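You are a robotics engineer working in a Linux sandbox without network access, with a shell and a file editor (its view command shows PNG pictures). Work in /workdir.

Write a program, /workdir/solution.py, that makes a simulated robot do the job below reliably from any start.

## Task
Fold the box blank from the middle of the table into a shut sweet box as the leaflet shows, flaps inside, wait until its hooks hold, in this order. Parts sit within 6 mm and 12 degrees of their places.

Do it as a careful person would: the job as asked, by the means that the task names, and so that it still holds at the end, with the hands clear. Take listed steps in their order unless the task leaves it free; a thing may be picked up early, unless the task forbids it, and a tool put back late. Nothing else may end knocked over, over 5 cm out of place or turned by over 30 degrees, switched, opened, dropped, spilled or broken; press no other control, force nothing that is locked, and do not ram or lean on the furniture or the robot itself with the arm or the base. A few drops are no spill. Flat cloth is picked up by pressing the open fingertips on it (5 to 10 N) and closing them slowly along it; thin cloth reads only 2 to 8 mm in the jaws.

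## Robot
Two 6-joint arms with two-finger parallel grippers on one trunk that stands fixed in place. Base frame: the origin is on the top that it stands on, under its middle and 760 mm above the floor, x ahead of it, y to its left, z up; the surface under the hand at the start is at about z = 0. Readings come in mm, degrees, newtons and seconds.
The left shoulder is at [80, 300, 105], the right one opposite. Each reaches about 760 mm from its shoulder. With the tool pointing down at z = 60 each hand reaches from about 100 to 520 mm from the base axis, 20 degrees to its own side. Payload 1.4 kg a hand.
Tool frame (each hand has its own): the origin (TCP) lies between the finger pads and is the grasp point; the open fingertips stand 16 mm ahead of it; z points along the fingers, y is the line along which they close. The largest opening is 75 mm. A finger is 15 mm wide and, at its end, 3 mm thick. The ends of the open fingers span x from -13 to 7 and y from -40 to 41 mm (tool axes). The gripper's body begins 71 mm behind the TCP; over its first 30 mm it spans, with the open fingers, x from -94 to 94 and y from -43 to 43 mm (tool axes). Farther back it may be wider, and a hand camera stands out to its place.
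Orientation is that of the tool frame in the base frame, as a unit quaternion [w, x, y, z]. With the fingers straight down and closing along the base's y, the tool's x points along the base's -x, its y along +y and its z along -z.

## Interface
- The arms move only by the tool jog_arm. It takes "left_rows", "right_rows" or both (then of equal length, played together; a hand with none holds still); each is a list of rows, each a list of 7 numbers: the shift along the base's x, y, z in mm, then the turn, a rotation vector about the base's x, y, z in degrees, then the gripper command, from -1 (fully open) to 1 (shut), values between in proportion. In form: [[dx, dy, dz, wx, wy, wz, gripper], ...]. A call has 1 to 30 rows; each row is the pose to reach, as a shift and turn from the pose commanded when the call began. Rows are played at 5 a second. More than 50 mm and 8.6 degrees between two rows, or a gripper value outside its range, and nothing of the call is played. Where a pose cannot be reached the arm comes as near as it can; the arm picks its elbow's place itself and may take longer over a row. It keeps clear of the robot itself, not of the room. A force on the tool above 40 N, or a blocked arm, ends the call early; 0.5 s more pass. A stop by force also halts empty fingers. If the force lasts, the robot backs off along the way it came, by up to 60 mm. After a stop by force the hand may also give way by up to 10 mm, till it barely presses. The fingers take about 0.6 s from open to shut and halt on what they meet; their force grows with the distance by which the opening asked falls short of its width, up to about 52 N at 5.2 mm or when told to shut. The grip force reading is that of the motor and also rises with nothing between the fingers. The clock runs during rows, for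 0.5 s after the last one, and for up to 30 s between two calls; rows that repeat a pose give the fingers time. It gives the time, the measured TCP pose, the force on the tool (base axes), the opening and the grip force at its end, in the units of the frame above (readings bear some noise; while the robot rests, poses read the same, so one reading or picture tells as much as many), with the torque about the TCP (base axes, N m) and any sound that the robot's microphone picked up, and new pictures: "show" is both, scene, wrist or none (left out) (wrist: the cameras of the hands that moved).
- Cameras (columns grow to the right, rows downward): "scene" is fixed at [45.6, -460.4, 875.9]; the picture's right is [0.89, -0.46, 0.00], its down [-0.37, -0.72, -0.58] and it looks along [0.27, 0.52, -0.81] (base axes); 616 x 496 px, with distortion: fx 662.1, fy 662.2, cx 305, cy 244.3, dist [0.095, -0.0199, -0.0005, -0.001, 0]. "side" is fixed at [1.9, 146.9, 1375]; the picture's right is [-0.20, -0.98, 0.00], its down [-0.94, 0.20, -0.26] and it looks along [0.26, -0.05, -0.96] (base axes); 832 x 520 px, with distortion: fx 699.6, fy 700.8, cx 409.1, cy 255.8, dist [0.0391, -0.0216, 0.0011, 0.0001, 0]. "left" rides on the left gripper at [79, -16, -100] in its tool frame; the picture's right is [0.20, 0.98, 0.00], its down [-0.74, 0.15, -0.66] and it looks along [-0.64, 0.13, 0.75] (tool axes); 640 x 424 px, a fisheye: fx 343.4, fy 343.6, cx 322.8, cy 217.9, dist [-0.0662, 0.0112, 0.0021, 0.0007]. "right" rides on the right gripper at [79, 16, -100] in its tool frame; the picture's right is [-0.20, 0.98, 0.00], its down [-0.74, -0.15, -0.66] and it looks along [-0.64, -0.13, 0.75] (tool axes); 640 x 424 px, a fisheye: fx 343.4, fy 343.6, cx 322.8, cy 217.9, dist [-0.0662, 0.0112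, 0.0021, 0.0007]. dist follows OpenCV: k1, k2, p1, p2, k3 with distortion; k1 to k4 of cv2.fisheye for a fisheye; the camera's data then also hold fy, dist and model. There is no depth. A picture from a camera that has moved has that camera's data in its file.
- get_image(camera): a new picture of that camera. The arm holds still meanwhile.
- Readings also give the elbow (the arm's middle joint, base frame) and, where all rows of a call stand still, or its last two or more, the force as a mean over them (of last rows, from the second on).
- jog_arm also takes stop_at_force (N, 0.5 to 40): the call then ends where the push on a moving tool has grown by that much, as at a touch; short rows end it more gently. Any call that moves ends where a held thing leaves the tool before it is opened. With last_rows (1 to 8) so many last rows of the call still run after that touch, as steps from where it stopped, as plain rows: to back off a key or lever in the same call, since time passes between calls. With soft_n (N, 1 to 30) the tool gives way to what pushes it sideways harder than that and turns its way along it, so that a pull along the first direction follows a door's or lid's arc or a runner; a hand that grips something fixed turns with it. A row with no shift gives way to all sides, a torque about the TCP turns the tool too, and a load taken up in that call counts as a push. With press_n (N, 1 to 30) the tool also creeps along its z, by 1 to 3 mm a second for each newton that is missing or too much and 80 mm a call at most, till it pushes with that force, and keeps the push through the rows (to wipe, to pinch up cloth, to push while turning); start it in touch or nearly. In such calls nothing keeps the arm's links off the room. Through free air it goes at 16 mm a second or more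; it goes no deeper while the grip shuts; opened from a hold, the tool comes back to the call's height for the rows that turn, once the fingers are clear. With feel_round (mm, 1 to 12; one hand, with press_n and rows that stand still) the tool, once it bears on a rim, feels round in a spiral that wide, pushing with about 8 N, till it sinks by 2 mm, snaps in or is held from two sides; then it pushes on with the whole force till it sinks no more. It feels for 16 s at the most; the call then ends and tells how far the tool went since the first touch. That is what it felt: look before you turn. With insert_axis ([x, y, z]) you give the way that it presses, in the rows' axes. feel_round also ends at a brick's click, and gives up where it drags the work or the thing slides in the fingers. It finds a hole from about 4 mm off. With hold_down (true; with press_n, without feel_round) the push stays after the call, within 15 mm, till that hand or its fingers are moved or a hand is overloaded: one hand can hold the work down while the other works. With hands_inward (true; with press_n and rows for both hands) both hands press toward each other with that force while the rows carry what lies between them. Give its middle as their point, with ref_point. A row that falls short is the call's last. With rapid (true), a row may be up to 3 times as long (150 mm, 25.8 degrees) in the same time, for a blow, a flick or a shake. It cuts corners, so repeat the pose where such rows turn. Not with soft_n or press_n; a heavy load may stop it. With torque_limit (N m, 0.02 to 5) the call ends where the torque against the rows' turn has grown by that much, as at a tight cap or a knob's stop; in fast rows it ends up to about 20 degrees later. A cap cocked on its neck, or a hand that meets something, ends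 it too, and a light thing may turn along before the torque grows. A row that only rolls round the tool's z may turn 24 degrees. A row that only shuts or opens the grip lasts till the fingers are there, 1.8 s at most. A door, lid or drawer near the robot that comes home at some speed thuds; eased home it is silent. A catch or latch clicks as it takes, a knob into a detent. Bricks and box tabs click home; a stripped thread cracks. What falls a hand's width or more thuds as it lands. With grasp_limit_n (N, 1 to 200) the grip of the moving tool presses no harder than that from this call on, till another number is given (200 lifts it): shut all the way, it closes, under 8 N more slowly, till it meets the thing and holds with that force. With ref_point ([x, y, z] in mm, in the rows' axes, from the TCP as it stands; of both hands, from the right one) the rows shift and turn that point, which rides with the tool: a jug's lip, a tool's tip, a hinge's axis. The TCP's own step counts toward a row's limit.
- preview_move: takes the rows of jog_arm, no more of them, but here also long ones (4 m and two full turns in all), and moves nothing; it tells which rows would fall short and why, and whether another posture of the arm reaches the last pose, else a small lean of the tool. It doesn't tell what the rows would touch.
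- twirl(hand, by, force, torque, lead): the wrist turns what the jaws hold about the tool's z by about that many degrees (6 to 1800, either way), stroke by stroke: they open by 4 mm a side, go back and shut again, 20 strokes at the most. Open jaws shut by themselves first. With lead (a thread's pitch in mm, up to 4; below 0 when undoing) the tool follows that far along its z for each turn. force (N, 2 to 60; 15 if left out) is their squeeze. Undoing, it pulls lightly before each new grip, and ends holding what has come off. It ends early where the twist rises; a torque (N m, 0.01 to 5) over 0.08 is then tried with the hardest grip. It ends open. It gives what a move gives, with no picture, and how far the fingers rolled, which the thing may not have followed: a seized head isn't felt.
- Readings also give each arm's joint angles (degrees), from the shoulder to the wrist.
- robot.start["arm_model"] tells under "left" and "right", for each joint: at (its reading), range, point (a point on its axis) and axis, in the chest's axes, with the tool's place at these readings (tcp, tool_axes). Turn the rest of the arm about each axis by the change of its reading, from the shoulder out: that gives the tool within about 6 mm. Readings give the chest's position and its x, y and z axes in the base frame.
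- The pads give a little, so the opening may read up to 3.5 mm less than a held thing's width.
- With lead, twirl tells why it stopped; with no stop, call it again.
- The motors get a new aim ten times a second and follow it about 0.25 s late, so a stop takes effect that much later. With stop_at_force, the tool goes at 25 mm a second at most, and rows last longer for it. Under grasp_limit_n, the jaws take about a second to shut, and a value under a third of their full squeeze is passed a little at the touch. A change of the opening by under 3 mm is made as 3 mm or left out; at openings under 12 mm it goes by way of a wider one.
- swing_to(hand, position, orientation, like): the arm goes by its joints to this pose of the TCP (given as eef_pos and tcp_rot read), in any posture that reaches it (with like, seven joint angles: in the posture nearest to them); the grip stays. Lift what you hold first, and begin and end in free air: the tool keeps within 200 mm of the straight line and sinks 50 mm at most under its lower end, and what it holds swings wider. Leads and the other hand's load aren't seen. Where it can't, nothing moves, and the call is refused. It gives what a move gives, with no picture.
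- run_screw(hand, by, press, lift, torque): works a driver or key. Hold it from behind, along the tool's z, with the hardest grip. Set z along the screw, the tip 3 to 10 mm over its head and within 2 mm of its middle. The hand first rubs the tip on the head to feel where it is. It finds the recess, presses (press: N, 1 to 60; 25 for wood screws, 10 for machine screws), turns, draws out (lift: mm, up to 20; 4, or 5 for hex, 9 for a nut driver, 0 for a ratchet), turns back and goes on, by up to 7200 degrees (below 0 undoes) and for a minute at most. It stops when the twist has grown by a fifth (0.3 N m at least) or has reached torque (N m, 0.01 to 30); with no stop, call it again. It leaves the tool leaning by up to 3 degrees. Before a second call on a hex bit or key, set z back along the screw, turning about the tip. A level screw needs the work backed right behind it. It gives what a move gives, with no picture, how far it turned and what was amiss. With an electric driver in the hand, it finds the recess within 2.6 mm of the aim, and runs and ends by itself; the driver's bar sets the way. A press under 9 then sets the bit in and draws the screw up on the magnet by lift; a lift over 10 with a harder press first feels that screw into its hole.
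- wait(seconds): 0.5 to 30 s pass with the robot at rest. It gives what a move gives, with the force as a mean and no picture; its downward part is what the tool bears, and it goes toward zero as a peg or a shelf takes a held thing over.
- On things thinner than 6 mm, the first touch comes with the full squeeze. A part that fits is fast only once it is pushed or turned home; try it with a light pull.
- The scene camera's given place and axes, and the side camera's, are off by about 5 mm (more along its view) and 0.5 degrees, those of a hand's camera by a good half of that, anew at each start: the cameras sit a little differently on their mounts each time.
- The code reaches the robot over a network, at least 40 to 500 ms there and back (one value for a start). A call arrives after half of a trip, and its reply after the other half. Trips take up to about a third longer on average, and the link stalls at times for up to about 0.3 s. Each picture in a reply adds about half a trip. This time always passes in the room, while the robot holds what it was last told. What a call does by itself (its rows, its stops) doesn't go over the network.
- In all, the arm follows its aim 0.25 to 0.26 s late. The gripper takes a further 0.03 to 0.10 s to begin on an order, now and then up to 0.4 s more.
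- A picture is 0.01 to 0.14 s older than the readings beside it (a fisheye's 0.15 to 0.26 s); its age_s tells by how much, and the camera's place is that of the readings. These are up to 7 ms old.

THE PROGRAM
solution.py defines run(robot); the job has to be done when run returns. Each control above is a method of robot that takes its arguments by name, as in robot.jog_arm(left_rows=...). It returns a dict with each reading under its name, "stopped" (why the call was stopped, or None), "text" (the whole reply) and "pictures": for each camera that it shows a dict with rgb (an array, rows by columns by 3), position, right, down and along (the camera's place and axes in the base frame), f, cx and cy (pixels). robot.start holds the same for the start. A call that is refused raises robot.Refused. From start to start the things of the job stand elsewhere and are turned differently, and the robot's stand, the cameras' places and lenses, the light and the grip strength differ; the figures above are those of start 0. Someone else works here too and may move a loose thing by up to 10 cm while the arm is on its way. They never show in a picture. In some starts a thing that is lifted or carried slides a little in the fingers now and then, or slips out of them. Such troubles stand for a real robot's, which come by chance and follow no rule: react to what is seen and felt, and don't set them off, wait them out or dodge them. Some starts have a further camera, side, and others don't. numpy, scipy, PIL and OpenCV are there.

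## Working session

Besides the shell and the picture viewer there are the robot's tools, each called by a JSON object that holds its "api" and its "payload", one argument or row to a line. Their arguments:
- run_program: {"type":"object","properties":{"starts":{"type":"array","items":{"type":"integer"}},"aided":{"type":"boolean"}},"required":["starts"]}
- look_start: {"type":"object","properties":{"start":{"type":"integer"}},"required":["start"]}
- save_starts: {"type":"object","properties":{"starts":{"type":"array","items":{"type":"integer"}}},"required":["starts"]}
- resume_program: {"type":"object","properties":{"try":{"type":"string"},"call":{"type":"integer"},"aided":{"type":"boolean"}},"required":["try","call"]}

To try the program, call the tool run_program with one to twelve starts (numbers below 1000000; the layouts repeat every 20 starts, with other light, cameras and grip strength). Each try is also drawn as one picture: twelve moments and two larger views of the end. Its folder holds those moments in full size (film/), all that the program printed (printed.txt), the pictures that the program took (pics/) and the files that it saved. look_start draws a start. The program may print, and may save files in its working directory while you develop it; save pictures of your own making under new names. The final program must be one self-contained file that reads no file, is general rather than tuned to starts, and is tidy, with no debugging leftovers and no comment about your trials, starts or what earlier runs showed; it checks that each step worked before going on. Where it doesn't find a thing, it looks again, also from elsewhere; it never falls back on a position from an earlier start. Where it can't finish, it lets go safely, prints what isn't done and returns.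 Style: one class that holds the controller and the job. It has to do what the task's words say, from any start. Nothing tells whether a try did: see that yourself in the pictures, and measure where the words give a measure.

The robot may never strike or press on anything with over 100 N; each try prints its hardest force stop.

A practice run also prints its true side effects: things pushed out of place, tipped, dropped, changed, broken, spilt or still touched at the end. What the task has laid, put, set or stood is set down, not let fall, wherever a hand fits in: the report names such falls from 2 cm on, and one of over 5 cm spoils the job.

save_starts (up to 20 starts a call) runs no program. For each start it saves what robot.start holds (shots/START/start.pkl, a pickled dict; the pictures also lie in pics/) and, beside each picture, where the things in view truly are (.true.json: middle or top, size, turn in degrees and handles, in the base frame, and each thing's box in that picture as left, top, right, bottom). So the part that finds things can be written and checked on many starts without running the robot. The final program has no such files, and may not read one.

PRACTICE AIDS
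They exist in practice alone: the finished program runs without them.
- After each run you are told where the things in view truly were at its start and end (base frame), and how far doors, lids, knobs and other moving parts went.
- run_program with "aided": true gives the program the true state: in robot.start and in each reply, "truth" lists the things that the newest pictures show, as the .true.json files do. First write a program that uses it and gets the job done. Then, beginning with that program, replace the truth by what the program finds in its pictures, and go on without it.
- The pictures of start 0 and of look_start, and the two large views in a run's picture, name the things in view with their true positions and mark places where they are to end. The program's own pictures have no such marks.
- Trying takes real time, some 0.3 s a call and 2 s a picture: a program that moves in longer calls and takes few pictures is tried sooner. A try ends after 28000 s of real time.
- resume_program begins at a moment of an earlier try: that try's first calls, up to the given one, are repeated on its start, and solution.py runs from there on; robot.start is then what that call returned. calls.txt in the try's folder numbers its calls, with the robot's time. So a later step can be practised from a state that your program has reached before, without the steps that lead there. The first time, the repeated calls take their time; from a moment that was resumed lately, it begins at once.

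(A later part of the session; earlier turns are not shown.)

```bash
cd /workdir; cat dev/core.py
```

```text
"""Folds a sweet box from its blank with two arms."""
import itertools

import cv2
import numpy as np
from scipy.sparse.csgraph import dijkstra
from scipy.spatial import KDTree
from scipy.spatial.transform import Rotation

# ---------------------------------------------------------------- geometry


def unit(v):
    v = np.asarray(v, float)
    return v / np.linalg.norm(v)


def rot(v):
    """Rotation matrix of a rotation vector in degrees."""
    return cv2.Rodrigues(np.radians(np.asarray(v, float)))[0]


def rotvec(R):
    return Rotation.from_matrix(R).as_rotvec(degrees=True)


def frame(R=np.eye(3), p=(0, 0, 0)):
    T = np.eye(4)
    T[:3, :3], T[:3, 3] = R, p
    return T


def turn_about(point, v):
    R = rot(v)
    return frame(R, point - R @ point)


def inv(T):
    return frame(T[:3, :3].T, -T[:3, :3].T @ T[:3, 3])


def carry(T, X):
    return np.asarray(X, float) @ T[:3, :3].T + T[:3, 3]


def back_off(T, distance):
    return T @ frame(p=[0, 0, -distance])


def raised(T, height):
    return frame(p=[0, 0, height]) @ T


def filled(points):
    """The points of a convex body and points on the lines between them."""
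    points, f = points[::1 + len(points) // 30], np.linspace(0, 0.5, 3)[:, None, None, None]
    return (f * points[:, None] + (1 - f) * points[None]).reshape(-1, 3)


def squared_up(M):
    U, _, V = np.linalg.svd(M)
    return U @ V


def twist(axis, point):
    """Motion of one degree about a line, as (rotation, shift of the origin)."""
    return np.radians(np.r_[axis, np.cross(point, axis)])


def shift(axis):
    return np.r_[0, 0, 0, axis]


def sin(a):
    return np.sin(np.radians(a))


def cos(a):
    return np.cos(np.radians(a))


def project(cam, X):
    """Points in camera axes to pixels."""
    k, x, y, z = cam['dist'], X[..., 0], X[..., 1], X[..., 2]
    if cam['model'] == 'fisheye':
        r = np.hypot(x, y) + 1e-9
        t = np.arctan2(r, z)
        s = t * np.polyval([k[3], k[2], k[1], k[0], 1], t * t) / r
    else:
        z = np.maximum(z, 1)
        s = np.polyval([k[1], k[0], 1], np.minimum((x * x + y * y) / z ** 2, 1)) / z
    return np.stack([cam['f'] * x * s + cam['cx'], cam['fy'] * y * s + cam['cy']], -1)


def rays(cam, px):
    """Pixels to directions in camera axes."""
    k = cam['dist']
    a, b = (px[..., 0] - cam['cx']) / cam['f'], (px[..., 1] - cam['cy']) / cam['fy']
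    d = t = np.hypot(a, b) + 1e-9
    fisheye = cam['model'] == 'fisheye'
    for _ in range(8):
        t = d / np.polyval([k[3], k[2], k[1], k[0], 1] if fisheye else [k[1], k[0], 1], t * t)
    t = t if fisheye else np.arctan(t)
    return np.stack([a / d * np.sin(t), b / d * np.sin(t), np.cos(t)], -1)


def sample(image, px, how=cv2.INTER_LINEAR):
    return cv2.remap(image, px[..., 0].astype(np.float32), px[..., 1].astype(np.float32), how)


# ---------------------------------------------------------------- the blank
# Box axes: u along the floor, v toward the lid, z up. The end at +u is "R", that at -u is "L".
# A panel is (parent, point on its crease, outward direction, outline) on the flat blank.

def blank_panels():
    ear = [(113 + 11 * cos(a), 87 + 11 * sin(a)) for a in np.linspace(-45, 130, 7)]
    hook = [(90.3, 55.3), (130.5, 57), (130.5, 63.5), (117.5, 76), *ear, (103, 93.5), (90.3, 104)]

    def strip(u, v0, v1):
        return [(-u, v0), (u, v0), (u, v1), (-u, v1)]

    panels = {'floor': (None, (0, 0), (0, 1), strip(89, -54, 54)),
              'front': ('floor', (0, -54), (0, -1), strip(90.3, -54, -104)),
              'back': ('floor', (0, 54), (0, 1), strip(90.3, 54, 104.3)),
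              'lid': ('back', (0, 104.3), (0, 1), strip(87, 104.3, 210.3)),
              'tuck': ('lid', (0, 210.3), (0, 1), strip(85.5, 210.3, 240))}
    at_each_end = {'end': ('floor', [(89, -53), (138, -53), (138, 53), (89, 53)]),
                   'fhook': ('front', [(u, -v) for u, v in hook]),
                   'bhook': ('back', hook),
                   'side': ('lid', [(87, 106), (124, 114.5), (124, 201.5), (87, 209.5)]),
                   'corner': ('tuck', [(85.5, 211), (125.5, 218), (125.5, 238), (85.5, 240)])}
    for end, s in (('R', 1), ('L', -1)):
        for name, (parent, outline) in at_each_end.items():
            panels[name + end] = (parent, (s * outline[0][0], 0), (s, 0), [(s * u, v) for u, v in outline])
    return panels


PANELS = blank_panels()
PANEL = {name: i for i, name in enumerate(PANELS)}
PARENT = [PANEL.get(p[0], -1) for p in PANELS.values()]
HINGE = np.array([[*p[1], 0] for p in PANELS.values()], float)
AXIS = np.array([[p[2][1], -p[2][0], 0] for p in PANELS.values()], float)
OUTLINE = [np.array(p[3], float) for p in PANELS.values()]
CARRIED_BY = np.zeros((len(PANELS), len(PANELS)), bool)
for _i in range(1, len(PANELS)):
    CARRIED_BY[_i] = CARRIED_BY[PARENT[_i]] | (np.arange(len(PANELS)) == _i)
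RIM, CREASE, SLIT = range(3)


def edge_points(step=4.0):
    """Points on all edges of the flat blank: panel, kind, place, tangent, inward direction."""
    rows = []

    def add(i, a, b, kind, inward):
        count, t = max(1, round(np.linalg.norm(b - a) / step)), unit(b - a)
        for f in (np.arange(count) + 0.5) / count:
            rows.append([i, kind, *(a + f * (b - a)), 0, *t, 0, -inward * t[1], inward * t[0], 0])

    for i, P in enumerate(OUTLINE):
        Q = np.roll(P, -1, 0)
        inward = np.sign((P[:, 0] * Q[:, 1] - P[:, 1] * Q[:, 0]).sum())
        for a, b in zip(P, Q):
            on = [j for j in range(1, len(PANELS))
                  if abs(np.cross(np.c_[[a, b], [0, 0]] - HINGE[j], AXIS[j])).max() < 0.1]
            if not any(PARENT[j] == i for j in on):
                add(i, a, b, CREASE if i in on else RIM, inward)
    for (end, s), t in itertools.product((('R', 1), ('L', -1)), (1, -1)):
        add(PANEL['end' + end], np.array([110 * s, 27 * t]), np.array([128 * s, 41.7 * t]), SLIT, 1)
    r = np.array(rows)
    return r[:, 0].astype(int), r[:, 1].astype(int), r[:, 2:5], r[:, 5:8], r[:, 8:11]


EDGE_PANEL, EDGE_KIND, EDGE_PLACE, EDGE_TANGENT, EDGE_INWARD = edge_points()
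GRID = [np.vstack([EDGE_PLACE[EDGE_PANEL == i][::2] * f + np.r_[P.mean(0), 0] * (1 - f) for f in (1, 0.7, 0.4)])
        for i, P in enumerate(OUTLINE)]


def panel_frames(box, angles):
    T = [box]
    for i in range(1, len(PANELS)):
        T.append(T[PARENT[i]] @ turn_about(HINGE[i], AXIS[i] * angles[i]))
    return np.array(T)


def first_hit(T, D):
    """How far the rays D go to the nearest panel (frames T in camera axes); inf for a miss."""
    best = np.full(len(D), np.inf)
    for F, a in zip(T, OUTLINE):
        o, d = -F[:3, 3] @ F[:3, :3], D @ F[:3, :3]
        t = -o[2] / np.where(abs(d[:, 2]) < 1e-9, 1e-9, d[:, 2])
        p = o[:2] + t[:, None] * d[:, :2]
        k = np.flatnonzero((t > 0) & (t < best) & (p > a.min(0)).all(1) & (p < a.max(0)).all(1))
        b, x, y = np.roll(a, -1, 0), p[k, :1], p[k, 1:]
        crossing = a[:, 0] + (y - a[:, 1]) * (b[:, 0] - a[:, 0]) / (b[:, 1] - a[:, 1] + 1e-9)
        k = k[(((a[:, 1] > y) != (b[:, 1] > y)) & (x < crossing)).sum(1) % 2 == 1]
        best[k] = t[k]
    return best


# ---------------------------------------------------------------- the robot

HANDS = ('left', 'right')
SIDE = {'left': -1, 'right': 1}
END = {'left': 'L', 'right': 'R'}
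OTHER = {'left': 'right', 'right': 'left'}
FAR = 520
ROOMY = 25
JOINTS = [0, 1, 3, 4, 5, 6]
TIP = frame(p=(0, 0, 16))
OPEN = 75.0
BALL = np.array([unit(v) for v in itertools.product((-1, 0, 1), repeat=3) if any(v)])


def hand_hulls(width):
    """Convex parts of a hand, in the frame of its fingertips."""
    hulls = []
    for s in (1, -1):
        cuts = [[[x, s * (width / 2 + y), -back] for x, y in ((7, 0), (7, thick), (7 - wide, 0), (7 - wide, 0.6 * thick))]
                for back, wide, thick in ((0, 10, 1.7), (27, 34, 6.5), (50, 61, 16), (67, 98, 23), (88, 101, 23))]
        hulls += [np.array(a + b) for a, b in zip(cuts, cuts[1:])]
    return hulls + [np.array(list(itertools.product((-94, 10), (-45, 45), (-76, -116))), float)]


class Halt(Exception):
    """A step could not be done."""


# Parts of the estimated state: the box's pose and crease angles; for each arm its joint offsets,
# the shift and tilt of its base and the mount of its camera; the place of the fixed camera.
POSE, ANGLES = slice(0, 6), slice(6, 21)
ARM = {'left': 21, 'right': 38}
MOUNT = {'left': 32, 'right': 49, 'scene': 55}
STATE = 61
CARD_Z = 1.2


class BoxFolder:
    def __init__(self, robot):
        self.robot = robot
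        self.now = dict(robot.start)
        self.model = {}
        for hand in HANDS:
            m, chest = robot.start['arm_model'][hand], np.array(robot.start['chest position'])
            self.model[hand] = dict(
                at=np.array(m['at'])[JOINTS], range=np.array(m['range'])[JOINTS],
                point=np.array(m['point'])[JOINTS] + chest, axis=np.array([unit(m['axis'][j]) for j in JOINTS]),
                tool=frame(squared_up(np.array(m['tool_axes']).T), np.array(m['tcp']) + chest) @ TIP)
        self.aim = {hand: self.joints(hand) for hand in HANDS}
        self.width = {hand: OPEN for hand in HANDS}
        self.heard = []
        self.views = []
        self.x = np.zeros(STATE)
        self.x[5] = CARD_Z
        self.x[ANGLES] = [0, 35, 0, 0, 30] + [30] * 10
        arm = [2.5] * 6 + [7, 7, 7, 1, 1] + [0.4] * 3 + [3, 3, 4]
        self.P = np.diag(np.array([0.2, 0.2, 30, 100, 100, 0.3] + [1e-3, 20, 3, 3] + [20] * 11
                                  + arm + arm + [0.5] * 3 + [5, 5, 8]) ** 2)

    # ------------------------------------------------------------ kinematics

    def chain(self, hand, q):
        """Fingertip frame, and a point and the direction of each joint's axis."""
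        m, T, points, axes = self.model[hand], np.eye(4), [], []
        for point, axis, angle in zip(m['point'], m['axis'], q - m['at']):
            points.append(carry(T, point))
            axes.append(T[:3, :3] @ axis)
            T = T @ turn_about(point, axis * angle)
        return T @ m['tool'], np.array(points), np.array(axes)

    def joints(self, hand):
        return np.array(self.now[hand + '_joint angles'])[JOINTS]

    def read_pose(self, hand):
        w, *xyz = self.now[hand + '_tcp_rot']
        return frame(Rotation.from_quat([*xyz, w]).as_matrix(), self.now[hand + '_eef_pos']) @ TIP

    def true_chain(self, hand, q, x=None):
        """Like chain, for where the arm truly is at the readings q."""
        c = (self.x if x is None else x)[ARM[hand]:]
        base = frame(p=c[6:9]) @ turn_about(self.model[hand]['point'][0], [c[9], c[10], 0])
        T, points, axes = self.chain(hand, q + c[:6])
        return base @ T, carry(base, points), axes @ base[:3, :3].T

    def pose(self, hand):
        return self.true_chain(hand, self.joints(hand))[0]

    def solve(self, hand, goal, seed=None):
        """Joint readings that truly bring the fingertips to goal; None if out of reach."""
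        low, high = (self.model[hand]['range'] + [1.5, -1.5]).T
        toward = goal[:2, 3] - self.model[hand]['point'][0, :2]
        heading = np.degrees(np.arctan2(toward[1], toward[0]))
        for q in [seed] if seed is not None else [[-heading, 10, 80, 50, 90, r] for r in (0, 90, -90)]:
            for _ in range(40):
                T, points, axes = self.true_chain(hand, np.array(q, float))
                miss = np.r_[goal[:3, 3] - T[:3, 3], 150 * np.radians(rotvec(goal[:3, :3] @ T[:3, :3].T))]
                if abs(miss).max() < 0.03:
                    return np.array(q, float)
                J = np.vstack([np.cross(axes, T[:3, 3] - points).T, 150 * axes.T])
                step = np.degrees(np.linalg.solve(J.T @ J + 25 * np.eye(6), J.T @ miss))
                q = np.clip(q + step * min(1, 25 / abs(step).max()), low, high)
        return None

    # ------------------------------------------------------------ seeing

    @property
    def box(self):
        return self.box_frame(self.x)

    @staticmethod
    def box_frame(x):
        return frame(rot([x[0], x[1], 0]) @ rot([0, 0, x[2]]), x[3:6])

    def angle(self, name):
        return self.x[ANGLES][PANEL[name]]

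    def loosen(self, index, spread, value=None):
        """Forgets what is known of one number of the state."""
        self.views = []
        self.P[index, :] = self.P[:, index] = 0
        self.P[index, index] = spread ** 2
        if value is not None:
            self.x[index] = value

    def expect(self, spread, **angles):
        for name, value in angles.items():
            self.loosen(ANGLES.start + PANEL[name], spread, value)

    def disturb(self, slide, turn, lift=0.3, tilt=0.3):
        """The box may have moved by so much."""
        for i, spread in ((0, tilt), (1, tilt), (5, lift)):
            self.loosen(i, spread, CARD_Z if i == 5 else 0)
        self.P[[2, 3, 4], [2, 3, 4]] += np.array([turn, slide, slide]) ** 2

    def camera(self, view, x):
        """A view's camera frame in state x, and the motion that each number of the state gives it."""
        name, i = view['name'], MOUNT[view['name']]
        C, motion = view['given'], np.zeros((STATE, 6))
        if name in HANDS:
            T, points, axes = self.true_chain(name, view['q'], x)
            C = T @ inv(view['read']) @ C
            motion[ARM[name]:i] = ([twist(a, p) for a, p in zip(axes, points)] + [shift(e) for e in np.eye(3)]
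                                   + [twist(e, points[0]) for e in np.eye(3)[:2]])
        C = C @ frame(rot(x[i:i + 3]), x[i + 3:i + 6])
        motion[i:i + 6] = [twist(e, C[:3, 3]) for e in C[:3, :3].T] + [shift(e) for e in C[:3, :3].T]
        return C, motion

    def make_view(self, name, cam):
        """A picture's brightness, its likeness to card, and where the robot does not hide it."""
        view = dict(name=name, cam=cam, given=frame(
            squared_up(np.column_stack([cam['right'], cam['down'], cam['along']])), cam['position']))
        if name in HANDS:
            view.update(q=self.joints(name), read=self.read_pose(name))
        rgb = cam['rgb'].astype(np.float32)
        red, green, blue = cv2.split(np.log(cv2.GaussianBlur(rgb, (0, 0), 1.1) + 10))
        view['card'] = np.clip((green - blue - 0.5 * np.maximum(red - green - 0.45, 0) - 0.01) / 0.24, 0, 1)
        view['light'] = np.log(cv2.GaussianBlur(rgb.mean(2), (0, 0), 0.9) + 10)
        free = view['free'] = np.zeros(red.shape, np.uint8)
        free[3:-3, 3:-3] = 1
        if name in HANDS:
            free &= cv2.circle(np.zeros_like(free), (round(cam['cx']), round(cam['cy'])), 335, 1, -1)
        to_camera = inv(self.camera(view, self.x)[0])
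        for hand in HANDS:
            for part in self.body(hand, self.joints(hand), self.now[hand + '_width'])[:9 if hand == name else None]:
                X = carry(to_camera, filled(part))
                X = X[X[:, 2] > 0.1 * np.linalg.norm(X, axis=1)]
                if len(X) > 2:
                    hull = cv2.convexHull(project(cam, X).round().astype(np.int32))
< truncated lines 368-429 >
        """Rows d(offset)/d(state, each camera's own wobble), offsets and weights."""
        panels = panel_frames(self.box_frame(x), x[ANGLES])
        box = ([twist(e, x[3:6]) for e in np.eye(3)] + [shift(e) for e in np.eye(3)]
               + [twist(F[:3, :3] @ a, carry(F, p)) for F, a, p in zip(panels, AXIS, HINGE)])
        out = []
        for i, view in enumerate(views):
            C, motion = self.camera(view, x)
            pivot, own = carry(C, [0, 0, 130]), slice(STATE + 6 * i, STATE + 6 * i + 6)
            C = frame(p=x[own][3:]) @ turn_about(pivot, x[own][:3]) @ C
            m = view['edges'] = self.find_edges(view, inv(C) @ panels, reach)
            view['panels'] = inv(C) @ panels
            if not m:
                continue
            g = np.stack([((project(view['cam'], m['X'] + 0.01 * e) - m['p']) * m['n']).sum(1) / 0.01
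                          for e in np.eye(3)], 1) @ C[:3, :3].T
            h = np.hstack([np.cross(carry(C, m['X']), g), g])
            J = np.zeros((len(h), len(x)))
            J[:, :STATE] = -h @ motion.T
            J[:, :ANGLES.stop] = h @ np.array(box).T
            J[:, ANGLES] *= CARRIED_BY[EDGE_PANEL[m['k']]]
            J[:, own] = -h @ np.array([twist(e, pivot) for e in np.eye(3)] + [shift(e) for e in np.eye(3)]).T
            out.append((J, m['offset'], m['weight']))
        return [np.concatenate(part) for part in zip(*out)]

    def fit(self, start, reaches):
        """The state that fits the views best, its covariance and the share of the outline that is seen."""
        views, wobble = self.views, np.zeros(6 * len(self.views))
        prior, x = np.r_[self.prior[0], wobble], np.r_[start, wobble]
        known = np.diag(np.r_[np.zeros(STATE), np.tile([0.3] * 3 + [0.9] * 3, len(views)) ** -2.0])
        known[:STATE, :STATE] = np.linalg.inv(self.prior[1])
        for reach in reaches:
            rows = self.linearise(views, x, reach)
            if not rows:
                return *self.prior, 0.0
            (J, offset, weight), spread, step = rows, max(reach / 4, 1), np.zeros(len(x))
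            for widen in (2.5, 1, 1, 1, 1, 1):
                w = weight / (1 + ((offset - J @ step) / (widen * spread)) ** 2) ** 2 / (2 * spread) ** 2
                H = J.T @ (J * w[:, None]) + known
                step = np.linalg.solve(H, J.T @ (w * offset) - known @ (x - prior))
            x += step
        self.linearise(views, x, 4)
        found = [((m['weight'] > 0) & (abs(m['offset']) < 2))[m['outline']] for m in (v['edges'] for v in views) if m]
        return x[:STATE], np.linalg.inv(H)[:STATE, :STATE], sum(f.sum() for f in found) / (10 + sum(map(len, found)))

    def scan_angles(self, x):
        """Tries each doubtful crease over its range and keeps the angle whose edges are seen best."""
        x = x.copy()
        boxes = [view['panels'][0] for view in self.views]
        angles, expected = x[ANGLES], self.prior[0][ANGLES]
        for i, spread in enumerate(np.sqrt(np.diag(self.prior[1])[ANGLES])):
            if spread < 4:
                continue
            trials, merits = [angles[i], *np.arange(-3 * spread, 3 * spread, 3.5) + expected[i]], []
            for angles[i] in trials:
                merit = -((angles[i] - expected[i]) / spread) ** 2
                for view, box in zip(self.views, boxes):
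                    m = self.edge_scores(view, panel_frames(box, angles), 2, EDGE_PANEL == i)
                    if m:
                        merit += ((np.clip(m['score'].max(1), 0, 2) - 0.8) * np.minimum(m['scale'], 1)
                                  * np.where(m['outline'], 1, 0.5 * m['inner'])).sum()
                merits.append(merit)
            angles[i] = trials[np.argmax(merits)]
        return x

    def absorb(self, views, anywhere=False):
        """Updates the state from new views; gives the share of the outline that is seen where it should be."""
        if not self.views:
            self.prior = self.x.copy(), self.P.copy()
        self.views += views
        start = self.x
        for view in views if anywhere else []:
            _, *place = self.search(view, 70, range(-15, 16, 3))
            start = start + self.state_for(view, place) - self.x
        x, _, _ = self.fit(start, (20, 14, 10, 7, 5))
        self.x, self.P, share = self.fit(self.scan_angles(x), (7, 5, 4, 4))
        return share

    def search(self, view, span, turns, allowed=None):
        """Where the box's shadow on the table, as the camera casts it, best covers card: (score, yaw, x, y)."""
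        C, cell, size = self.camera(view, self.x)[0], 3.0, 100
        count = size + round(span / cell)
        axis = np.arange(-count, count + 1) * cell
        X = carry(inv(C), np.dstack([*np.meshgrid(self.x[3] + axis, self.x[4] + axis), np.zeros((len(axis),) * 2)]))
        px = project(view['cam'], X)
        seen = sample(view['free'], px, cv2.INTER_NEAREST) * (X[..., 2] > 0.3 * np.linalg.norm(X, axis=2))
        evidence = (np.clip(3 * sample(view['card'], px) - 1.3, -1, 1) * seen).astype(np.float32)
        places = axis[size:-size]
        mask = 1 if allowed is None else allowed(*np.meshgrid(self.x[3] + places, self.x[4] + places))
        best = (0.0, *self.x[2:5])
        for yaw in self.x[2] + np.array(turns):
            shadow = np.zeros((2 * size + 1,) * 2, np.uint8)
            for F, outline in zip(panel_frames(frame(rot([0, 0, yaw]), self.x[3:6]), self.x[ANGLES]), OUTLINE):
                ray = carry(F, np.c_[outline, np.zeros(len(outline))]) - C[:3, 3]
                ground = C[:2, 3] + ray[:, :2] * C[2, 3] / np.maximum(-ray[:, 2:], 10)
                cv2.fillPoly(shadow, [((ground - self.x[3:5]) / cell + size).round().astype(np.int32)], 1)
            inner, outer = cv2.erode(shadow, np.ones((11, 11))), cv2.dilate(shadow, np.ones((11, 11)))
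            template = (2.0 * shadow - 0.7 * inner - outer).astype(np.float32)
            score = cv2.matchTemplate(evidence, template, cv2.TM_CCORR) * mask / abs(template).sum()
            row, column = np.unravel_index(score.argmax(), score.shape)
            best = max(best, (score.max(), yaw, self.x[3] + places[column], self.x[4] + places[row]))
        return best

    def state_for(self, view, place):
        """The likeliest state in which this view shows the box at place (yaw, x, y)."""
        to_place = np.zeros((3, 6))
        to_place[0, 2] = np.degrees(1)
        to_place[1:] = np.array([np.r_[np.cross(self.x[3:6], e), e] for e in np.eye(3)[:2]])
        J = -to_place @ self.camera(view, self.x)[1].T
        J[:, 2:5] = np.eye(3)
        return self.x + self.P @ J.T @ np.linalg.solve(J @ self.P @ J.T + np.eye(3), np.array(place) - self.x[2:5])

    # ------------------------------------------------------------ moving

    def call(self, tool, **arguments):
        reply = getattr(self.robot, tool)(**arguments)
        self.now.update(reply)
        self.heard += [line for line in reply['text'].lower().split('\n') if line.startswith('heard')]
        return reply

    def aimed(self, hand):
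        return self.true_chain(hand, self.aim[hand])[0]

    def play(self, steps, hold=0, **options):
        """Plays steps, for each hand a list of (joints, opening). False if that was stopped."""
        steps = {hand: s + s[-1:] * (hold + max(map(len, steps.values())) - len(s)) for hand, s in steps.items()}
        for first in range(0, max(map(len, steps.values())), 30):
            rows = {}
            for hand, s in steps.items():
                A = self.chain(hand, self.aim[hand])[0] @ inv(TIP)
                poses = [(self.chain(hand, q)[0] @ inv(TIP), w) for q, w in s[first:first + 30]]
                rows[hand + '_rows'] = [np.r_[T[:3, 3] - A[:3, 3], rotvec(T[:3, :3] @ A[:3, :3].T),
                                              np.clip(1 - 2 * w / OPEN, -1, 1)].tolist() for T, w in poses]
            reply = self.call('jog_arm', show='none', **rows, **options)
            short = 'out of reach' in reply['text']
            stopped = reply['stopped'] or short
            for hand, s in steps.items():
                self.aim[hand], self.width[hand] = s[first:first + 30][-1]
                if stopped:
                    self.aim[hand] = self.joints(hand)
            if short:
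                raise Halt('an arm fell short of its way')
            if stopped:
                return False
        return True

    def move(self, paths, speed=12, turn=6, **options):
        """Takes the hands through their way points (frame, opening) in straight lines, at speed mm a row."""
        paths = {hand: [(self.aimed(hand), self.width[hand])] + list(path) for hand, path in paths.items()}
        steps = {hand: [(self.aim[hand], self.width[hand])] for hand in paths}
        for k in range(1, max(map(len, paths.values()))):
            legs = {hand: (*path[min(k, len(path)) - 1], *path[min(k, len(path) - 1)]) for hand, path in paths.items()}
            count = max(int(np.ceil(max(np.linalg.norm(B[:3, 3] - A[:3, 3]) / speed, abs(b - a) / (2 * speed), 1,
                                        np.linalg.norm(rotvec(B[:3, :3] @ A[:3, :3].T)) / turn)))
                        for A, a, B, b in legs.values())
            for (hand, (A, a, B, b)), f in itertools.product(legs.items(), np.arange(1, count + 1) / count):
                T = frame(rot(f * rotvec(B[:3, :3] @ A[:3, :3].T)) @ A[:3, :3], A[:3, 3] + f * (B[:3, 3] - A[:3, 3]))
                q = self.solve(hand, T, steps[hand][-1][0])
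                if q is None:
                    raise Halt(f'the {hand} hand cannot reach {T[:3, 3].round()}')
                steps[hand].append((q, a + f * (b - a)))
        return self.play({hand: s[1:] for hand, s in steps.items()}, **options)

    def room(self, hand, q):
        """How far a posture is from the joints' ends (degrees) and from the robot's body (thirds of mm)."""
        if q is None:
            return -1
        T, points, _ = self.chain(hand, q)
        low, high = self.model[hand]['range'].T
        eye, wrist = carry(T, [[89, 0, -127], [-44, 0, -140]])
        trunk = np.linalg.norm(np.vstack([points[3:], eye, wrist])[:, :2], axis=1).min() - 75
        own_arm = np.linalg.norm(eye - np.vstack([np.linspace(points[0], points[1], 3),
                                                  np.linspace(points[1], points[2], 9)]), axis=1).min() - 85
        return min((q - low).min(), (high - q).min(), trunk / 3, own_arm / 3)

    def body(self, hand, q, width):
        """Convex parts of a hand (the first nine) and of its camera and arm, as points in the base frame."""
        T, points, _ = self.true_chain(hand, q)
        eye, wrist = carry(T, [[89, 18 * SIDE[hand], -127], [-44, 0, -135]])
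        links = [*points, wrist]
        return ([carry(T, h) for h in hand_hulls(width)]
                + [np.vstack([eye + 22 * BALL, carry(T, [0, 0, -130]) + 10 * BALL])]
                + [np.vstack([a + 40 * BALL, b + 40 * BALL]) for a, b in zip(links, links[1:])])

    def clearance(self, hand, q, shape, things):
        """About how far an arm, whose hand has this shape, stays from things, the table and what stands beyond."""
        T, points, _ = self.true_chain(hand, q)
        eye, wrist = carry(T, [[89, 18 * SIDE[hand], -127], [-44, 0, -135]])
        arm = np.linspace(points[2:], [*points[3:], wrist], 6).reshape(-1, 3)
        spots, radii = np.vstack([carry(T, shape), eye, arm]), np.r_[np.full(len(shape), 3), 22, np.full(len(arm), 38)]
        gaps = [things.query(spots, distance_upper_bound=70)[0], spots[:, 2] + 10,
                np.maximum(FAR - spots[:, 0], spots[:, 2] - 260) + 12]
        return min((np.array(gaps) - radii).min(), ROOMY, 10 + 5 * self.room(hand, q))

    def route(self, hand, goal, width, things):
        """Joint stations up to goal: a short way through scattered postures that keeps clear of things."""
        shape = np.vstack([filled(hull) for hull in hand_hulls(width)])
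        shape, things = shape[np.unique((shape / 12).round(), axis=0, return_index=True)[1]], KDTree(things)

        def risk(q):
            return (ROOMY - self.clearance(hand, q, shape, things)) ** 3 / 80

        ends, chance = [self.aim[hand], goal], np.random.default_rng(0)
        posts = [self.solve(hand, raised(back_off(self.true_chain(hand, q)[0], back), up), q)
                 for q, back, up in itertools.product(ends, (0, 50, 110), (0, 70))]
        posts = [q for q in posts if q is not None]
        for a, b in chance.integers(len(posts), size=(60, 2)):
            between = posts[a] + chance.random() * (posts[b] - posts[a])
            posts.append(between + chance.normal([-8, -4, -12, 8, 0, 0], [12, 5, 10, 10, 10, 10]))
        posts = np.array(ends + [q for q in posts if risk(q) < 5])
        cost, tried, best = abs(posts[:, None] - posts).max(2) + 10, set(), (np.inf, [1, 0])
        while len(tried) < 150:
            before, way = dijkstra(cost, indices=0, return_predecessors=True)[1], [1]
            while way[-1]:
                way.append(before[way[-1]])
            legs = {(min(leg), max(leg)) for leg in zip(way, way[1:])}
            for a, b in legs - tried:
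                cost[[a, b], [b, a]] += sum(map(risk, np.linspace(posts[a], posts[b], 2 + int(cost[a, b] / 5))[1:-1]))
            best = min(best, (sum(cost[leg] for leg in legs), way))
            if legs <= tried:
                break
            tried |= legs
        return list(posts[best[1][-2::-1]])

    def travel(self, goals, **options):
        """Takes the hands through free air to their goals (frame, opening), by their joints."""
        steps = {}
        for hand, (T, width) in goals.items():
            goal = self.solve(hand, T)
            if goal is None:
                raise Halt(f'the {hand} hand cannot reach {T[:3, 3].round()}')
            things = [carry(F, grid) for F, grid in zip(panel_frames(self.box, self.x[ANGLES]), GRID)]
            if len(goals) == 1:
                things += map(filled, self.body(OTHER[hand], self.aim[OTHER[hand]], self.width[OTHER[hand]]))
            stations, way = self.route(hand, goal, max(width, self.width[hand]), np.vstack(things)), []
            for start, end in zip([self.aim[hand]] + stations, stations):
                marks = [self.chain(hand, q)[0] for q in np.linspace(start, end, 7)]
                count = 6 * max(max(np.linalg.norm(B[:3, 3] - A[:3, 3]) / 36,
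                                    np.linalg.norm(rotvec(B[:3, :3] @ A[:3, :3].T)) / 8.2)
                                for A, B in zip(marks, marks[1:]))
                way += list(np.linspace(start, end, 2 + int(count))[1:])
            steps[hand] = list(zip(way, np.linspace(self.width[hand], width, len(way) + 1)[1:]))
        return self.play(steps, **options)

    def look(self, *cameras, anywhere=False):
        self.call('wait', seconds=0.5)
        views = [self.make_view(name, self.call('get_image', camera=name)['pictures'][name]) for name in cameras]
        return self.absorb(views, anywhere)
```

```bash
cd /workdir; cat dev/job.py
```

```text
from core import *
HOME=np.array([-90.,268.,0.])
def tool(tip,z,x):
    z=unit(z); y=unit(np.cross(z,x)); return frame(np.column_stack([np.cross(y,z),y,z]),tip)
class Job(BoxFolder):
    def flat(self): return frame(rot([0,0,self.x[2]]),[*self.x[3:5],0])
    def at(self,hand,tip,z,x,width):
        m=np.array([SIDE[hand],1,1])
        return self.flat()@tool(m*tip,m*z,m*x),width
    def panel(self,name,**angles):
        A=self.x[ANGLES].copy()
        for n,a in angles.items(): A[PANEL[n]]=a
        return panel_frames(raised(self.flat(),CARD_Z),A)[PANEL[name]]
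    def park(self,hand):
        return tool([280,-SIDE[hand]*250,150],[.2,0,-1],[-1,0,0]),OPEN
    def find(self):
        if self.dry:
            self.x[2:5]=getattr(self,'dry0',(9,290,-10)); self.x[ANGLES]=A0; return
        self.x[3:5]=310,0
        v=self.make_view('scene',self.now['pictures']['scene'])
        s=self.search(v,220,range(-180,180,6)); self.x[2:5]=s[1:]; self.P[[2,3,4],[2,3,4]]=[25,144,144]
    def viewpoint(self,hand,target,heading,lean,distance,roll=0):
        z=rot([0,0,heading])@[sin(lean),0,-cos(lean)]
        T=tool([0,0,0],z,rot([0,0,heading])@[-cos(lean),0,-sin(lean)])@frame(rot([0,0,roll]))
        T[:3,3]=target-carry(T,np.array([79,0,-116])+distance*unit([-.55,0,.83]))
        return T,OPEN
    def survey(self,first=False):
        c=carry(self.box,[0,60 if first else 20,0])
        for k,(head,lean,dist) in enumerate(((40,10,310),(85,5,280))):
            self.travel({h:self.viewpoint(h,c+[0,-SIDE[h]*60,0],SIDE[h]*head,lean,dist) for h in HANDS})
            self.look(*HANDS,anywhere=k==0 and first)
    def take(self,grips,extra=10,width=28,shut=0):
        """grips: {hand:(panel,G)}"""
        def poses():
            return {h:self.panel(n,**{n:self.angle(n)+extra})@G for h,(n,G) in grips.items()}
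        self.travel({h:(raised(back_off(T,45),35),OPEN) for h,T in poses().items()})
        self.look(*grips)
        self.move({h:[(back_off(T,35),width),(T,width)] for h,T in poses().items()},speed=14)
        self.move({h:[(T,shut)] for h,T in poses().items()},hold=2)
        self.expect(2,**{n:self.angle(n)+extra for n,_ in grips.values()})
    def swing(self,grips,to,**o):
        if not isinstance(to,dict): to={n:to for n,_ in grips.values()}
        start={n:self.angle(n) for n in to}; N=1+int(max(abs(to[n]-start[n]) for n in to)/12)
        self.move({h:[(self.panel(n,**{k:start[k]+f*(to[k]-start[k]) for k in to})@G,0) for f in np.arange(1,N+1)/N] for h,(n,G) in grips.items()},turn=7,**o)
        self.expect(2,**to)
    def side_grip(self,hand,lean=5,v=172):
        s=SIDE[hand]; return 'side'+END[hand],tool([s*107,v,0],[-s*cos(lean),-sin(lean),0],[0,-1,0])
    def finger(self,hand,tip,heading,dip,roll=0,width=0):
        """heading 0: along -u (inward); positive turns toward the front"""
        z=np.array([-cos(dip)*cos(heading),-cos(dip)*sin(heading),-sin(dip)]); x=unit(np.cross([0,0,1],z))
        x=x*cos(roll)+np.cross(z,x)*sin(roll)*(1 if np.cross(z,x)[2]<0 else -1)
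        return self.at(hand,np.array(tip,float),z,x,width)
    def let_go(self,hands,width=24,back=45,up=35):
        P={h:self.aimed(h) for h in hands}
        self.move({h:[(T,width),(T,width),(T,width),(back_off(T,back),width),(raised(back_off(T,back),up),OPEN)] for h,T in P.items()},speed=18)
    def place(self):
        for _ in range(4):
            d=HOME-self.x[2:5]; d[0]=(d[0]+180)%360-180
            if abs(d[0])<4 and np.hypot(*d[1:])<12: return
            middle=np.array([0,68,0.]); c0=carry(self.flat(),middle); c1=carry(frame(rot([0,0,HOME[0]]),[*HOME[1:],0]),middle)
            n=int(max(abs(d[0])/6,np.linalg.norm(c1-c0)/15))+2
            moves=[frame(p=(c1-c0)*[f**(1+abs(d[0])/50),f,0])@turn_about(c0,[0,0,d[0]*f]) for f in np.linspace(0,1,n)]
            best=None
            for hand,(sx,lean) in itertools.product(HANDS,((1,45),(1,25),(1,0),(-1,0))):
                s=SIDE[hand]; G=tool([0,-80,0],[-s*sin(lean),cos(lean),0],[s*sx,0,0])
                low=self.panel('front',front=self.angle('front')+8)@G; T=raised(self.panel('front',front=68)@G,3)
                room=lambda M:min(self.room(hand,self.solve(hand,M@x)) for x in (T,low,raised(back_off(low,45),35)))
                k=-1; worst=99
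                while k<n-1:
                    r=room(moves[k+1])
                    if r<5: break
                    k+=1; worst=min(worst,r)
                if best is None or k+worst/100>best[0]: best=k+worst/100,k,hand,G
            _,k,hand,G=best; grips={hand:('front',G)}
            self.note('place',hand,k,n,G[:3,0],G[:3,2])
            self.travel({OTHER[hand]:self.park(OTHER[hand])})
            rest=self.angle('front'); B0=self.flat()
            self.take(grips,8,24); self.swing(grips,68)
            T=self.aimed(hand); goal=moves[k]@B0; fix=B0@inv(self.flat())
            self.move({hand:[(raised(M@frame(rot(rotvec(fix[:3,:3])*f),fix[:3,3]*f)@T,3),0) for M,f in zip(moves[:k+1],np.linspace(0,1,k+1))]},speed=25,turn=8)
            self.x[2:5]=rotvec(goal[:3,:3])[2],*goal[:2,3]
            self.swing(grips,rest); self.let_go([hand]); self.disturb(5,3); self.expect(4,front=rest)
            self.look(hand); self.tell('placed')
    def end_grip(self,hand,lean=0,v=0):
        s=SIDE[hand]; return 'end'+END[hand],tool([s*116,v,0],[-s*cos(lean),sin(lean),0],[0,-1,0])
    def front_grip(self,hand,lean=45,u=35):
        s=SIDE[hand]; return 'front',tool([s*u,-80,0],[-s*sin(lean),cos(lean),0],[s,0,0])
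    def end_walls(self):
        grips={h:self.end_grip(h) for h in HANDS}
        self.take(grips,11); self.tell('ends taken')
        self.swing(grips,92); self.tell('ends up'); self.shot('scene')
        self.swing(grips,52); self.let_go(HANDS); self.disturb(3,2); self.expect(6,endL=47,endR=47)
        self.look(*HANDS); self.tell('ends done')
    def straddle(self,hand,p1,p2,z,lean=52):
        m=np.array([SIDE[hand],1,1]); a,b=np.r_[p1,z]*m,np.r_[p2,z]*m; y=unit(a-b)
        out=np.cross(y,[0,0,1])*SIDE[hand]
        T=tool((a+b)/2,-out*sin(lean)-[0,0,cos(lean)],out)@frame(p=[3,0,0])
        return self.flat()@T,np.linalg.norm(a-b)
    def fold_walls(s):
        g={'left':s.end_grip('left',38,-22),'right':s.end_grip('right')}
        s.take(g,11); s.swing(g,91); s.tell('ends up')
        r={'right':g['right']}; s.swing(r,52); s.let_go(['right']); s.disturb(2,1,1,1); s.expect(6,endR=45)
        r={'right':s.front_grip('right')}
        s.take(r,8,24); s.swing(r,91); s.tell('front up'); s.swing(r,55); s.let_go(['right']); s.disturb(2,1,1,1); s.expect(6,front=50,endR=42,fhookR=5)
        s.raise_lid()
    def over_end(s,h,u,v,z,w,lean,tip=0):
        return s.at(h,np.array([u,v,z]),np.array([sin(tip),sin(lean),-cos(lean)]),np.array([0,-1.,0]),w)
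    def raise_lid(s):
        r={'right':s.side_grip('right',-18,150)}
        s.take(r,11); s.tell('side')
        s.pin()
    def pin(s):
        h='left'; r={'right':s.side_grip('right',-18,150)}
        s.move({h:[(s.aimed(h),12)]},hold=1); s.move({h:[s.over_end(h,62,-15,22,62,30,3),s.over_end(h,61,-15,2,62,30,3)]},speed=6); s.tell('pinned')
        s.swing(r,dict(back=45,sideR=35)); s.tell('half')
        r={'right':s.side_grip('right',20,150)}; T=s.panel('sideR')@r['right'][1]
        s.move({'right':[(s.aimed('right'),4)]},hold=1); s.move({'right':[(T,4)]},turn=7); s.tell('forked'); s.move({'right':[(T,0)]},hold=2)
        s.swing(r,dict(back=96,sideR=22,lid=-12)); s.tell('back up'); s.expect(2,back=90,lid=-6)
        s.move({'right':[(raised(s.aimed('right'),-5),0)]}); s.tell('pressed')
    def first_hook(s):
        h='left'; s.move({'right':[(frame(p=s.flat()[:3,:3]@[0,-2,-3])@s.pose('right'),0)]})
        s.move({h:[s.over_end(h,63,-15,20,62,30),s.over_end(h,66,-40,70,62,42)]},speed=14); s.tell('unpinned')
        s.disturb(2,1,1,1); s.expect(3,back=90,endL=88); s.expect(6,lid=-7,bhookR=3,sideR=25,endR=40)
        s.back_hook(h)
        s.let_go(['right'],back=35,up=20); s.disturb(3,2); s.expect(2,back=90,endL=90,bhookL=89); s.expect(5,lid=-5)
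        s.look(*HANDS); s.tell('hook 1')
    def press(s,h,depth=6):
        o=OTHER[h]; push=s.flat()[:3,0]*SIDE[h]*depth; A={k:(s.aimed(k),s.width[k]) for k in HANDS}
        s.move({h:[(frame(p=-push)@A[h][0],A[h][1])],o:[(frame(p=push)@A[o][0],A[o][1])]},speed=3,hold=7); s.tell('pressed')
        s.move({k:[A[k]] for k in HANDS})
    def front_hook(s,h):
        e=END[h]; S=lambda *a,**k:s.straddle(h,*a,**k); g={OTHER[h]:s.front_grip(OTHER[h])}; a0=s.angle('end'+e)
        s.travel({h:S([145,-4],[160,-68],70)})
        s.take(g,8 if s.angle('front')<80 else 0,24); s.swing(g,90.5); s.disturb(2,1,1,1); s.expect(8,**{'fhook'+e:5 if a0<80 else s.angle('fhook'+e)})
        s.look(h); s.tell('front held')
        if a0<80:
            s.move({h:[S([137,-4],[152,-68],21)]})
            s.move({h:[S([89+49*cos(a)+2,-4],[104+49*cos(a)+2,-68],1+49*sin(a)-15) for a in (45,60,75,90)]},speed=6)
        else: s.move({h:[S([120,-4],[135,-68],35),S([93,-4],[106,-68],35)]})
        s.tell('end up'); s.expect(3,**{'end'+e:90})
        s.move({h:[S([90,-6],p2,34) for p2 in ([102,-55],[99,-45],[95,-36],[91,-30],[87,-27])]},speed=4); s.tell('wiped')
        s.press(h); s.off(h)
    def off(s,h):
        e=END[h]; S=lambda *a,**k:s.straddle(h,*a,**k)
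        s.move({h:[S([100,-6],[100,-27],34),S([140,-6],[150,-45],60)]},speed=10); s.expect(3,**{'fhook'+e:90}); s.disturb(2,1,1,1); s.look(h); s.tell('off')
    def back_hook(s,h):
        name='bhook'+END[h]
        F=lambda a,d=25,z=14,off=0:s.finger(h,[90.3+d*cos(a)+off*sin(a),54-d*sin(a)+7+off*cos(a),z],0,30)
        T,_=F(s.angle(name),off=10)
        s.travel({h:(raised(back_off(T,45),20),0)}); s.look(h); a0=s.angle(name); T,_=F(a0,off=10)
        s.move({h:[(back_off(T,25),0),(T,0)]})
        s.move({h:[F(a) for a in np.linspace(a0,90,2+int((90-a0)/20))]+[F(90,z=17,off=-2)]},speed=5); s.tell('back wiped'); s.snap('wiped')
        s.press(h)
        s.move({h:[F(90,off=10),(raised(back_off(F(90,off=10)[0],40),20),0)]},speed=10); s.expect(3,**{name:90}); s.disturb(2,1,1,1); s.look(h); s.tell('off')
    def leaning(s,h,tip,heading,lean,width=0,roll=0):
        d=np.array([-sin(heading),cos(heading),0]); up=np.array([0,0,1.])
        T,w=s.at(h,np.array(tip,float),sin(lean)*d-cos(lean)*up,-cos(lean)*d-sin(lean)*up,width)
        return T@frame(rot([0,0,SIDE[h]*roll])),w
    def on_lid(s,u,along,depth,lid):
        return np.array([u,54-along*sin(lid)-depth*cos(lid),51.5+along*cos(lid)-depth*sin(lid)])
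    def corner_tabs(s):
        g={h:('corner'+END[h],tool([SIDE[h]*111,225,0],[0,-1,0],[SIDE[h],0,0])) for h in HANDS}
        s.take(g,0,30); s.tell('tabs taken'); s.snap('tabs'); s.swing(g,115); s.tell('tabs folded'); s.snap('tabs')
        s.swing(g,62); s.let_go(HANDS,up=10); s.disturb(2,1); s.expect(6,cornerL=55,cornerR=55); s.expect(3,lid=s.angle('lid'),tuck=s.angle('tuck'))
        s.look(*HANDS); s.tell('tabs done')
    def tuck_flap(s):
        h='right'; L=57; lid,tuck=s.angle('lid'),s.angle('tuck')
        edge=s.on_lid(15,106+29.7*cos(tuck),29.7*sin(tuck),lid)+12*np.array([0,sin(L),-cos(L)])
        end=s.on_lid(15,106+17.7*cos(118),17.7*sin(118),-10)-[0,0,3]
        P=lambda p:(s.leaning(h,p,0,L)[0]@frame(p=[-7,0,0]),0)
        s.travel({'left':s.viewpoint('left',carry(s.box,[0,40,120]),-70,50,260)})
        s.travel({h:P(edge+[0,0,25])})
        s.move({h:[P(edge+[0,0,5])]}); s.snap('tuck')
        s.move({h:[P(end)]},speed=5,hold=2); s.tell('tuck folded'); s.expect(3,lid=-10,tuck=115); s.snap('tuck')
        s.move({h:[P(edge+[0,0,-8]),P(edge+[0,-10,25])]},speed=8)
        s.disturb(2,1); s.expect(6,lid=-6,tuck=54,sideL=20,sideR=20,cornerL=55,cornerR=55); s.look('left'); s.tell('tuck done')
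    def side_flaps(s):
        lid=s.angle('lid')
        def way(h):
            a0=s.angle('side'+END[h]); E=lambda a,out=0:s.leaning(h,s.on_lid(80.6+37*cos(a)+out,55,37*sin(a)-14.8,lid),45,58)
            return [E(a0,35),E(a0,10)]+[E(a) for a in np.linspace(a0,58,4)]+[s.leaning(h,s.on_lid(u,55,21,lid),hd,ln) for u,hd,ln in ((91,60,61),(81,75,64))]
        s.travel({h:way(h)[0] for h in HANDS}); s.look(*HANDS); lid=s.angle('lid')
        s.move({h:way(h)[1:2] for h in HANDS}); s.snap('flaps')
        s.move({h:way(h)[2:] for h in HANDS},speed=5); s.tell('flaps in'); s.expect(3,sideL=100,sideR=100,cornerL=100,cornerR=100); s.snap('flaps')
        P=lambda h,a,u=81:s.leaning(h,s.on_lid(u,55,21,a)-[0,0,3],75,64)
        s.move({h:[P(h,a) for a in np.linspace(lid,55,6)] for h in HANDS},speed=7); s.tell('lid half'); s.expect(6,lid=52,tuck=54); s.snap('half')
        s.move({h:[P(h,55,100),(raised(back_off(P(h,55,100)[0],30),25),0)] for h in HANDS},speed=10)
        s.disturb(3,2); s.expect(8,lid=50,tuck=54); s.expect(2,sideL=88,sideR=88,cornerL=88,cornerR=88); s.look(*HANDS); s.tell('flaps done')
    def tuck_in(s):
        stop=lambda v,z:s.leaning('left',[25,v,z],96,0)
        push=lambda v,z:s.leaning('right',[0,v,z],55,52)
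        lid,tuck=s.angle('lid'),s.angle('tuck')
        _,v0,z0=s.on_lid(0,106+18*cos(tuck),18*sin(tuck),lid)
        s.travel({'left':stop(95,90)}); s.move({'left':[stop(90,8),stop(68,8)]}); s.snap('stop')
        s.travel({'right':push(v0-14,z0+22)})
        arc=[s.on_lid(0,106+18*cos(tuck),18*sin(tuck),a)[1:]+[-2,5] for a in np.linspace(lid,max(lid,64),3)]
        s.move({'right':[push(*p) for p in arc]},speed=6); s.tell('on tuck'); s.expect(3,lid=64); s.snap('on')
        s.move({'right':[push(-58,77),push(-50,74),push(-40,73)],'left':[stop(66,8),stop(63,8),stop(58,8)]},speed=4,hold=1); s.tell('pushed'); s.expect(3,lid=69,tuck=100); s.snap('pushed')
        s.move({'right':[push(-42,57)]},speed=4,hold=1); s.tell('down'); s.expect(3,lid=79,tuck=98); s.snap('down')
        s.move({'right':[push(-62,58),push(-75,70)],'left':[stop(70,8),stop(85,12)]},speed=8); s.tell('released')
        s.move({'right':[push(-70,105)],'left':[stop(95,90)]})
    def shut(s):
        push=lambda v,z:s.leaning('right',[0,v,z],55,45)
        s.move({'right':[push(-38,100),push(-42,75)]}); s.move({'right':[push(-42,52)]},speed=5,hold=3); s.tell('shut')
        s.move({'right':[push(-42,70),push(-60,120)]}); s.expect(4,lid=88,tuck=88); s.tell('end')
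from viz import A0
```

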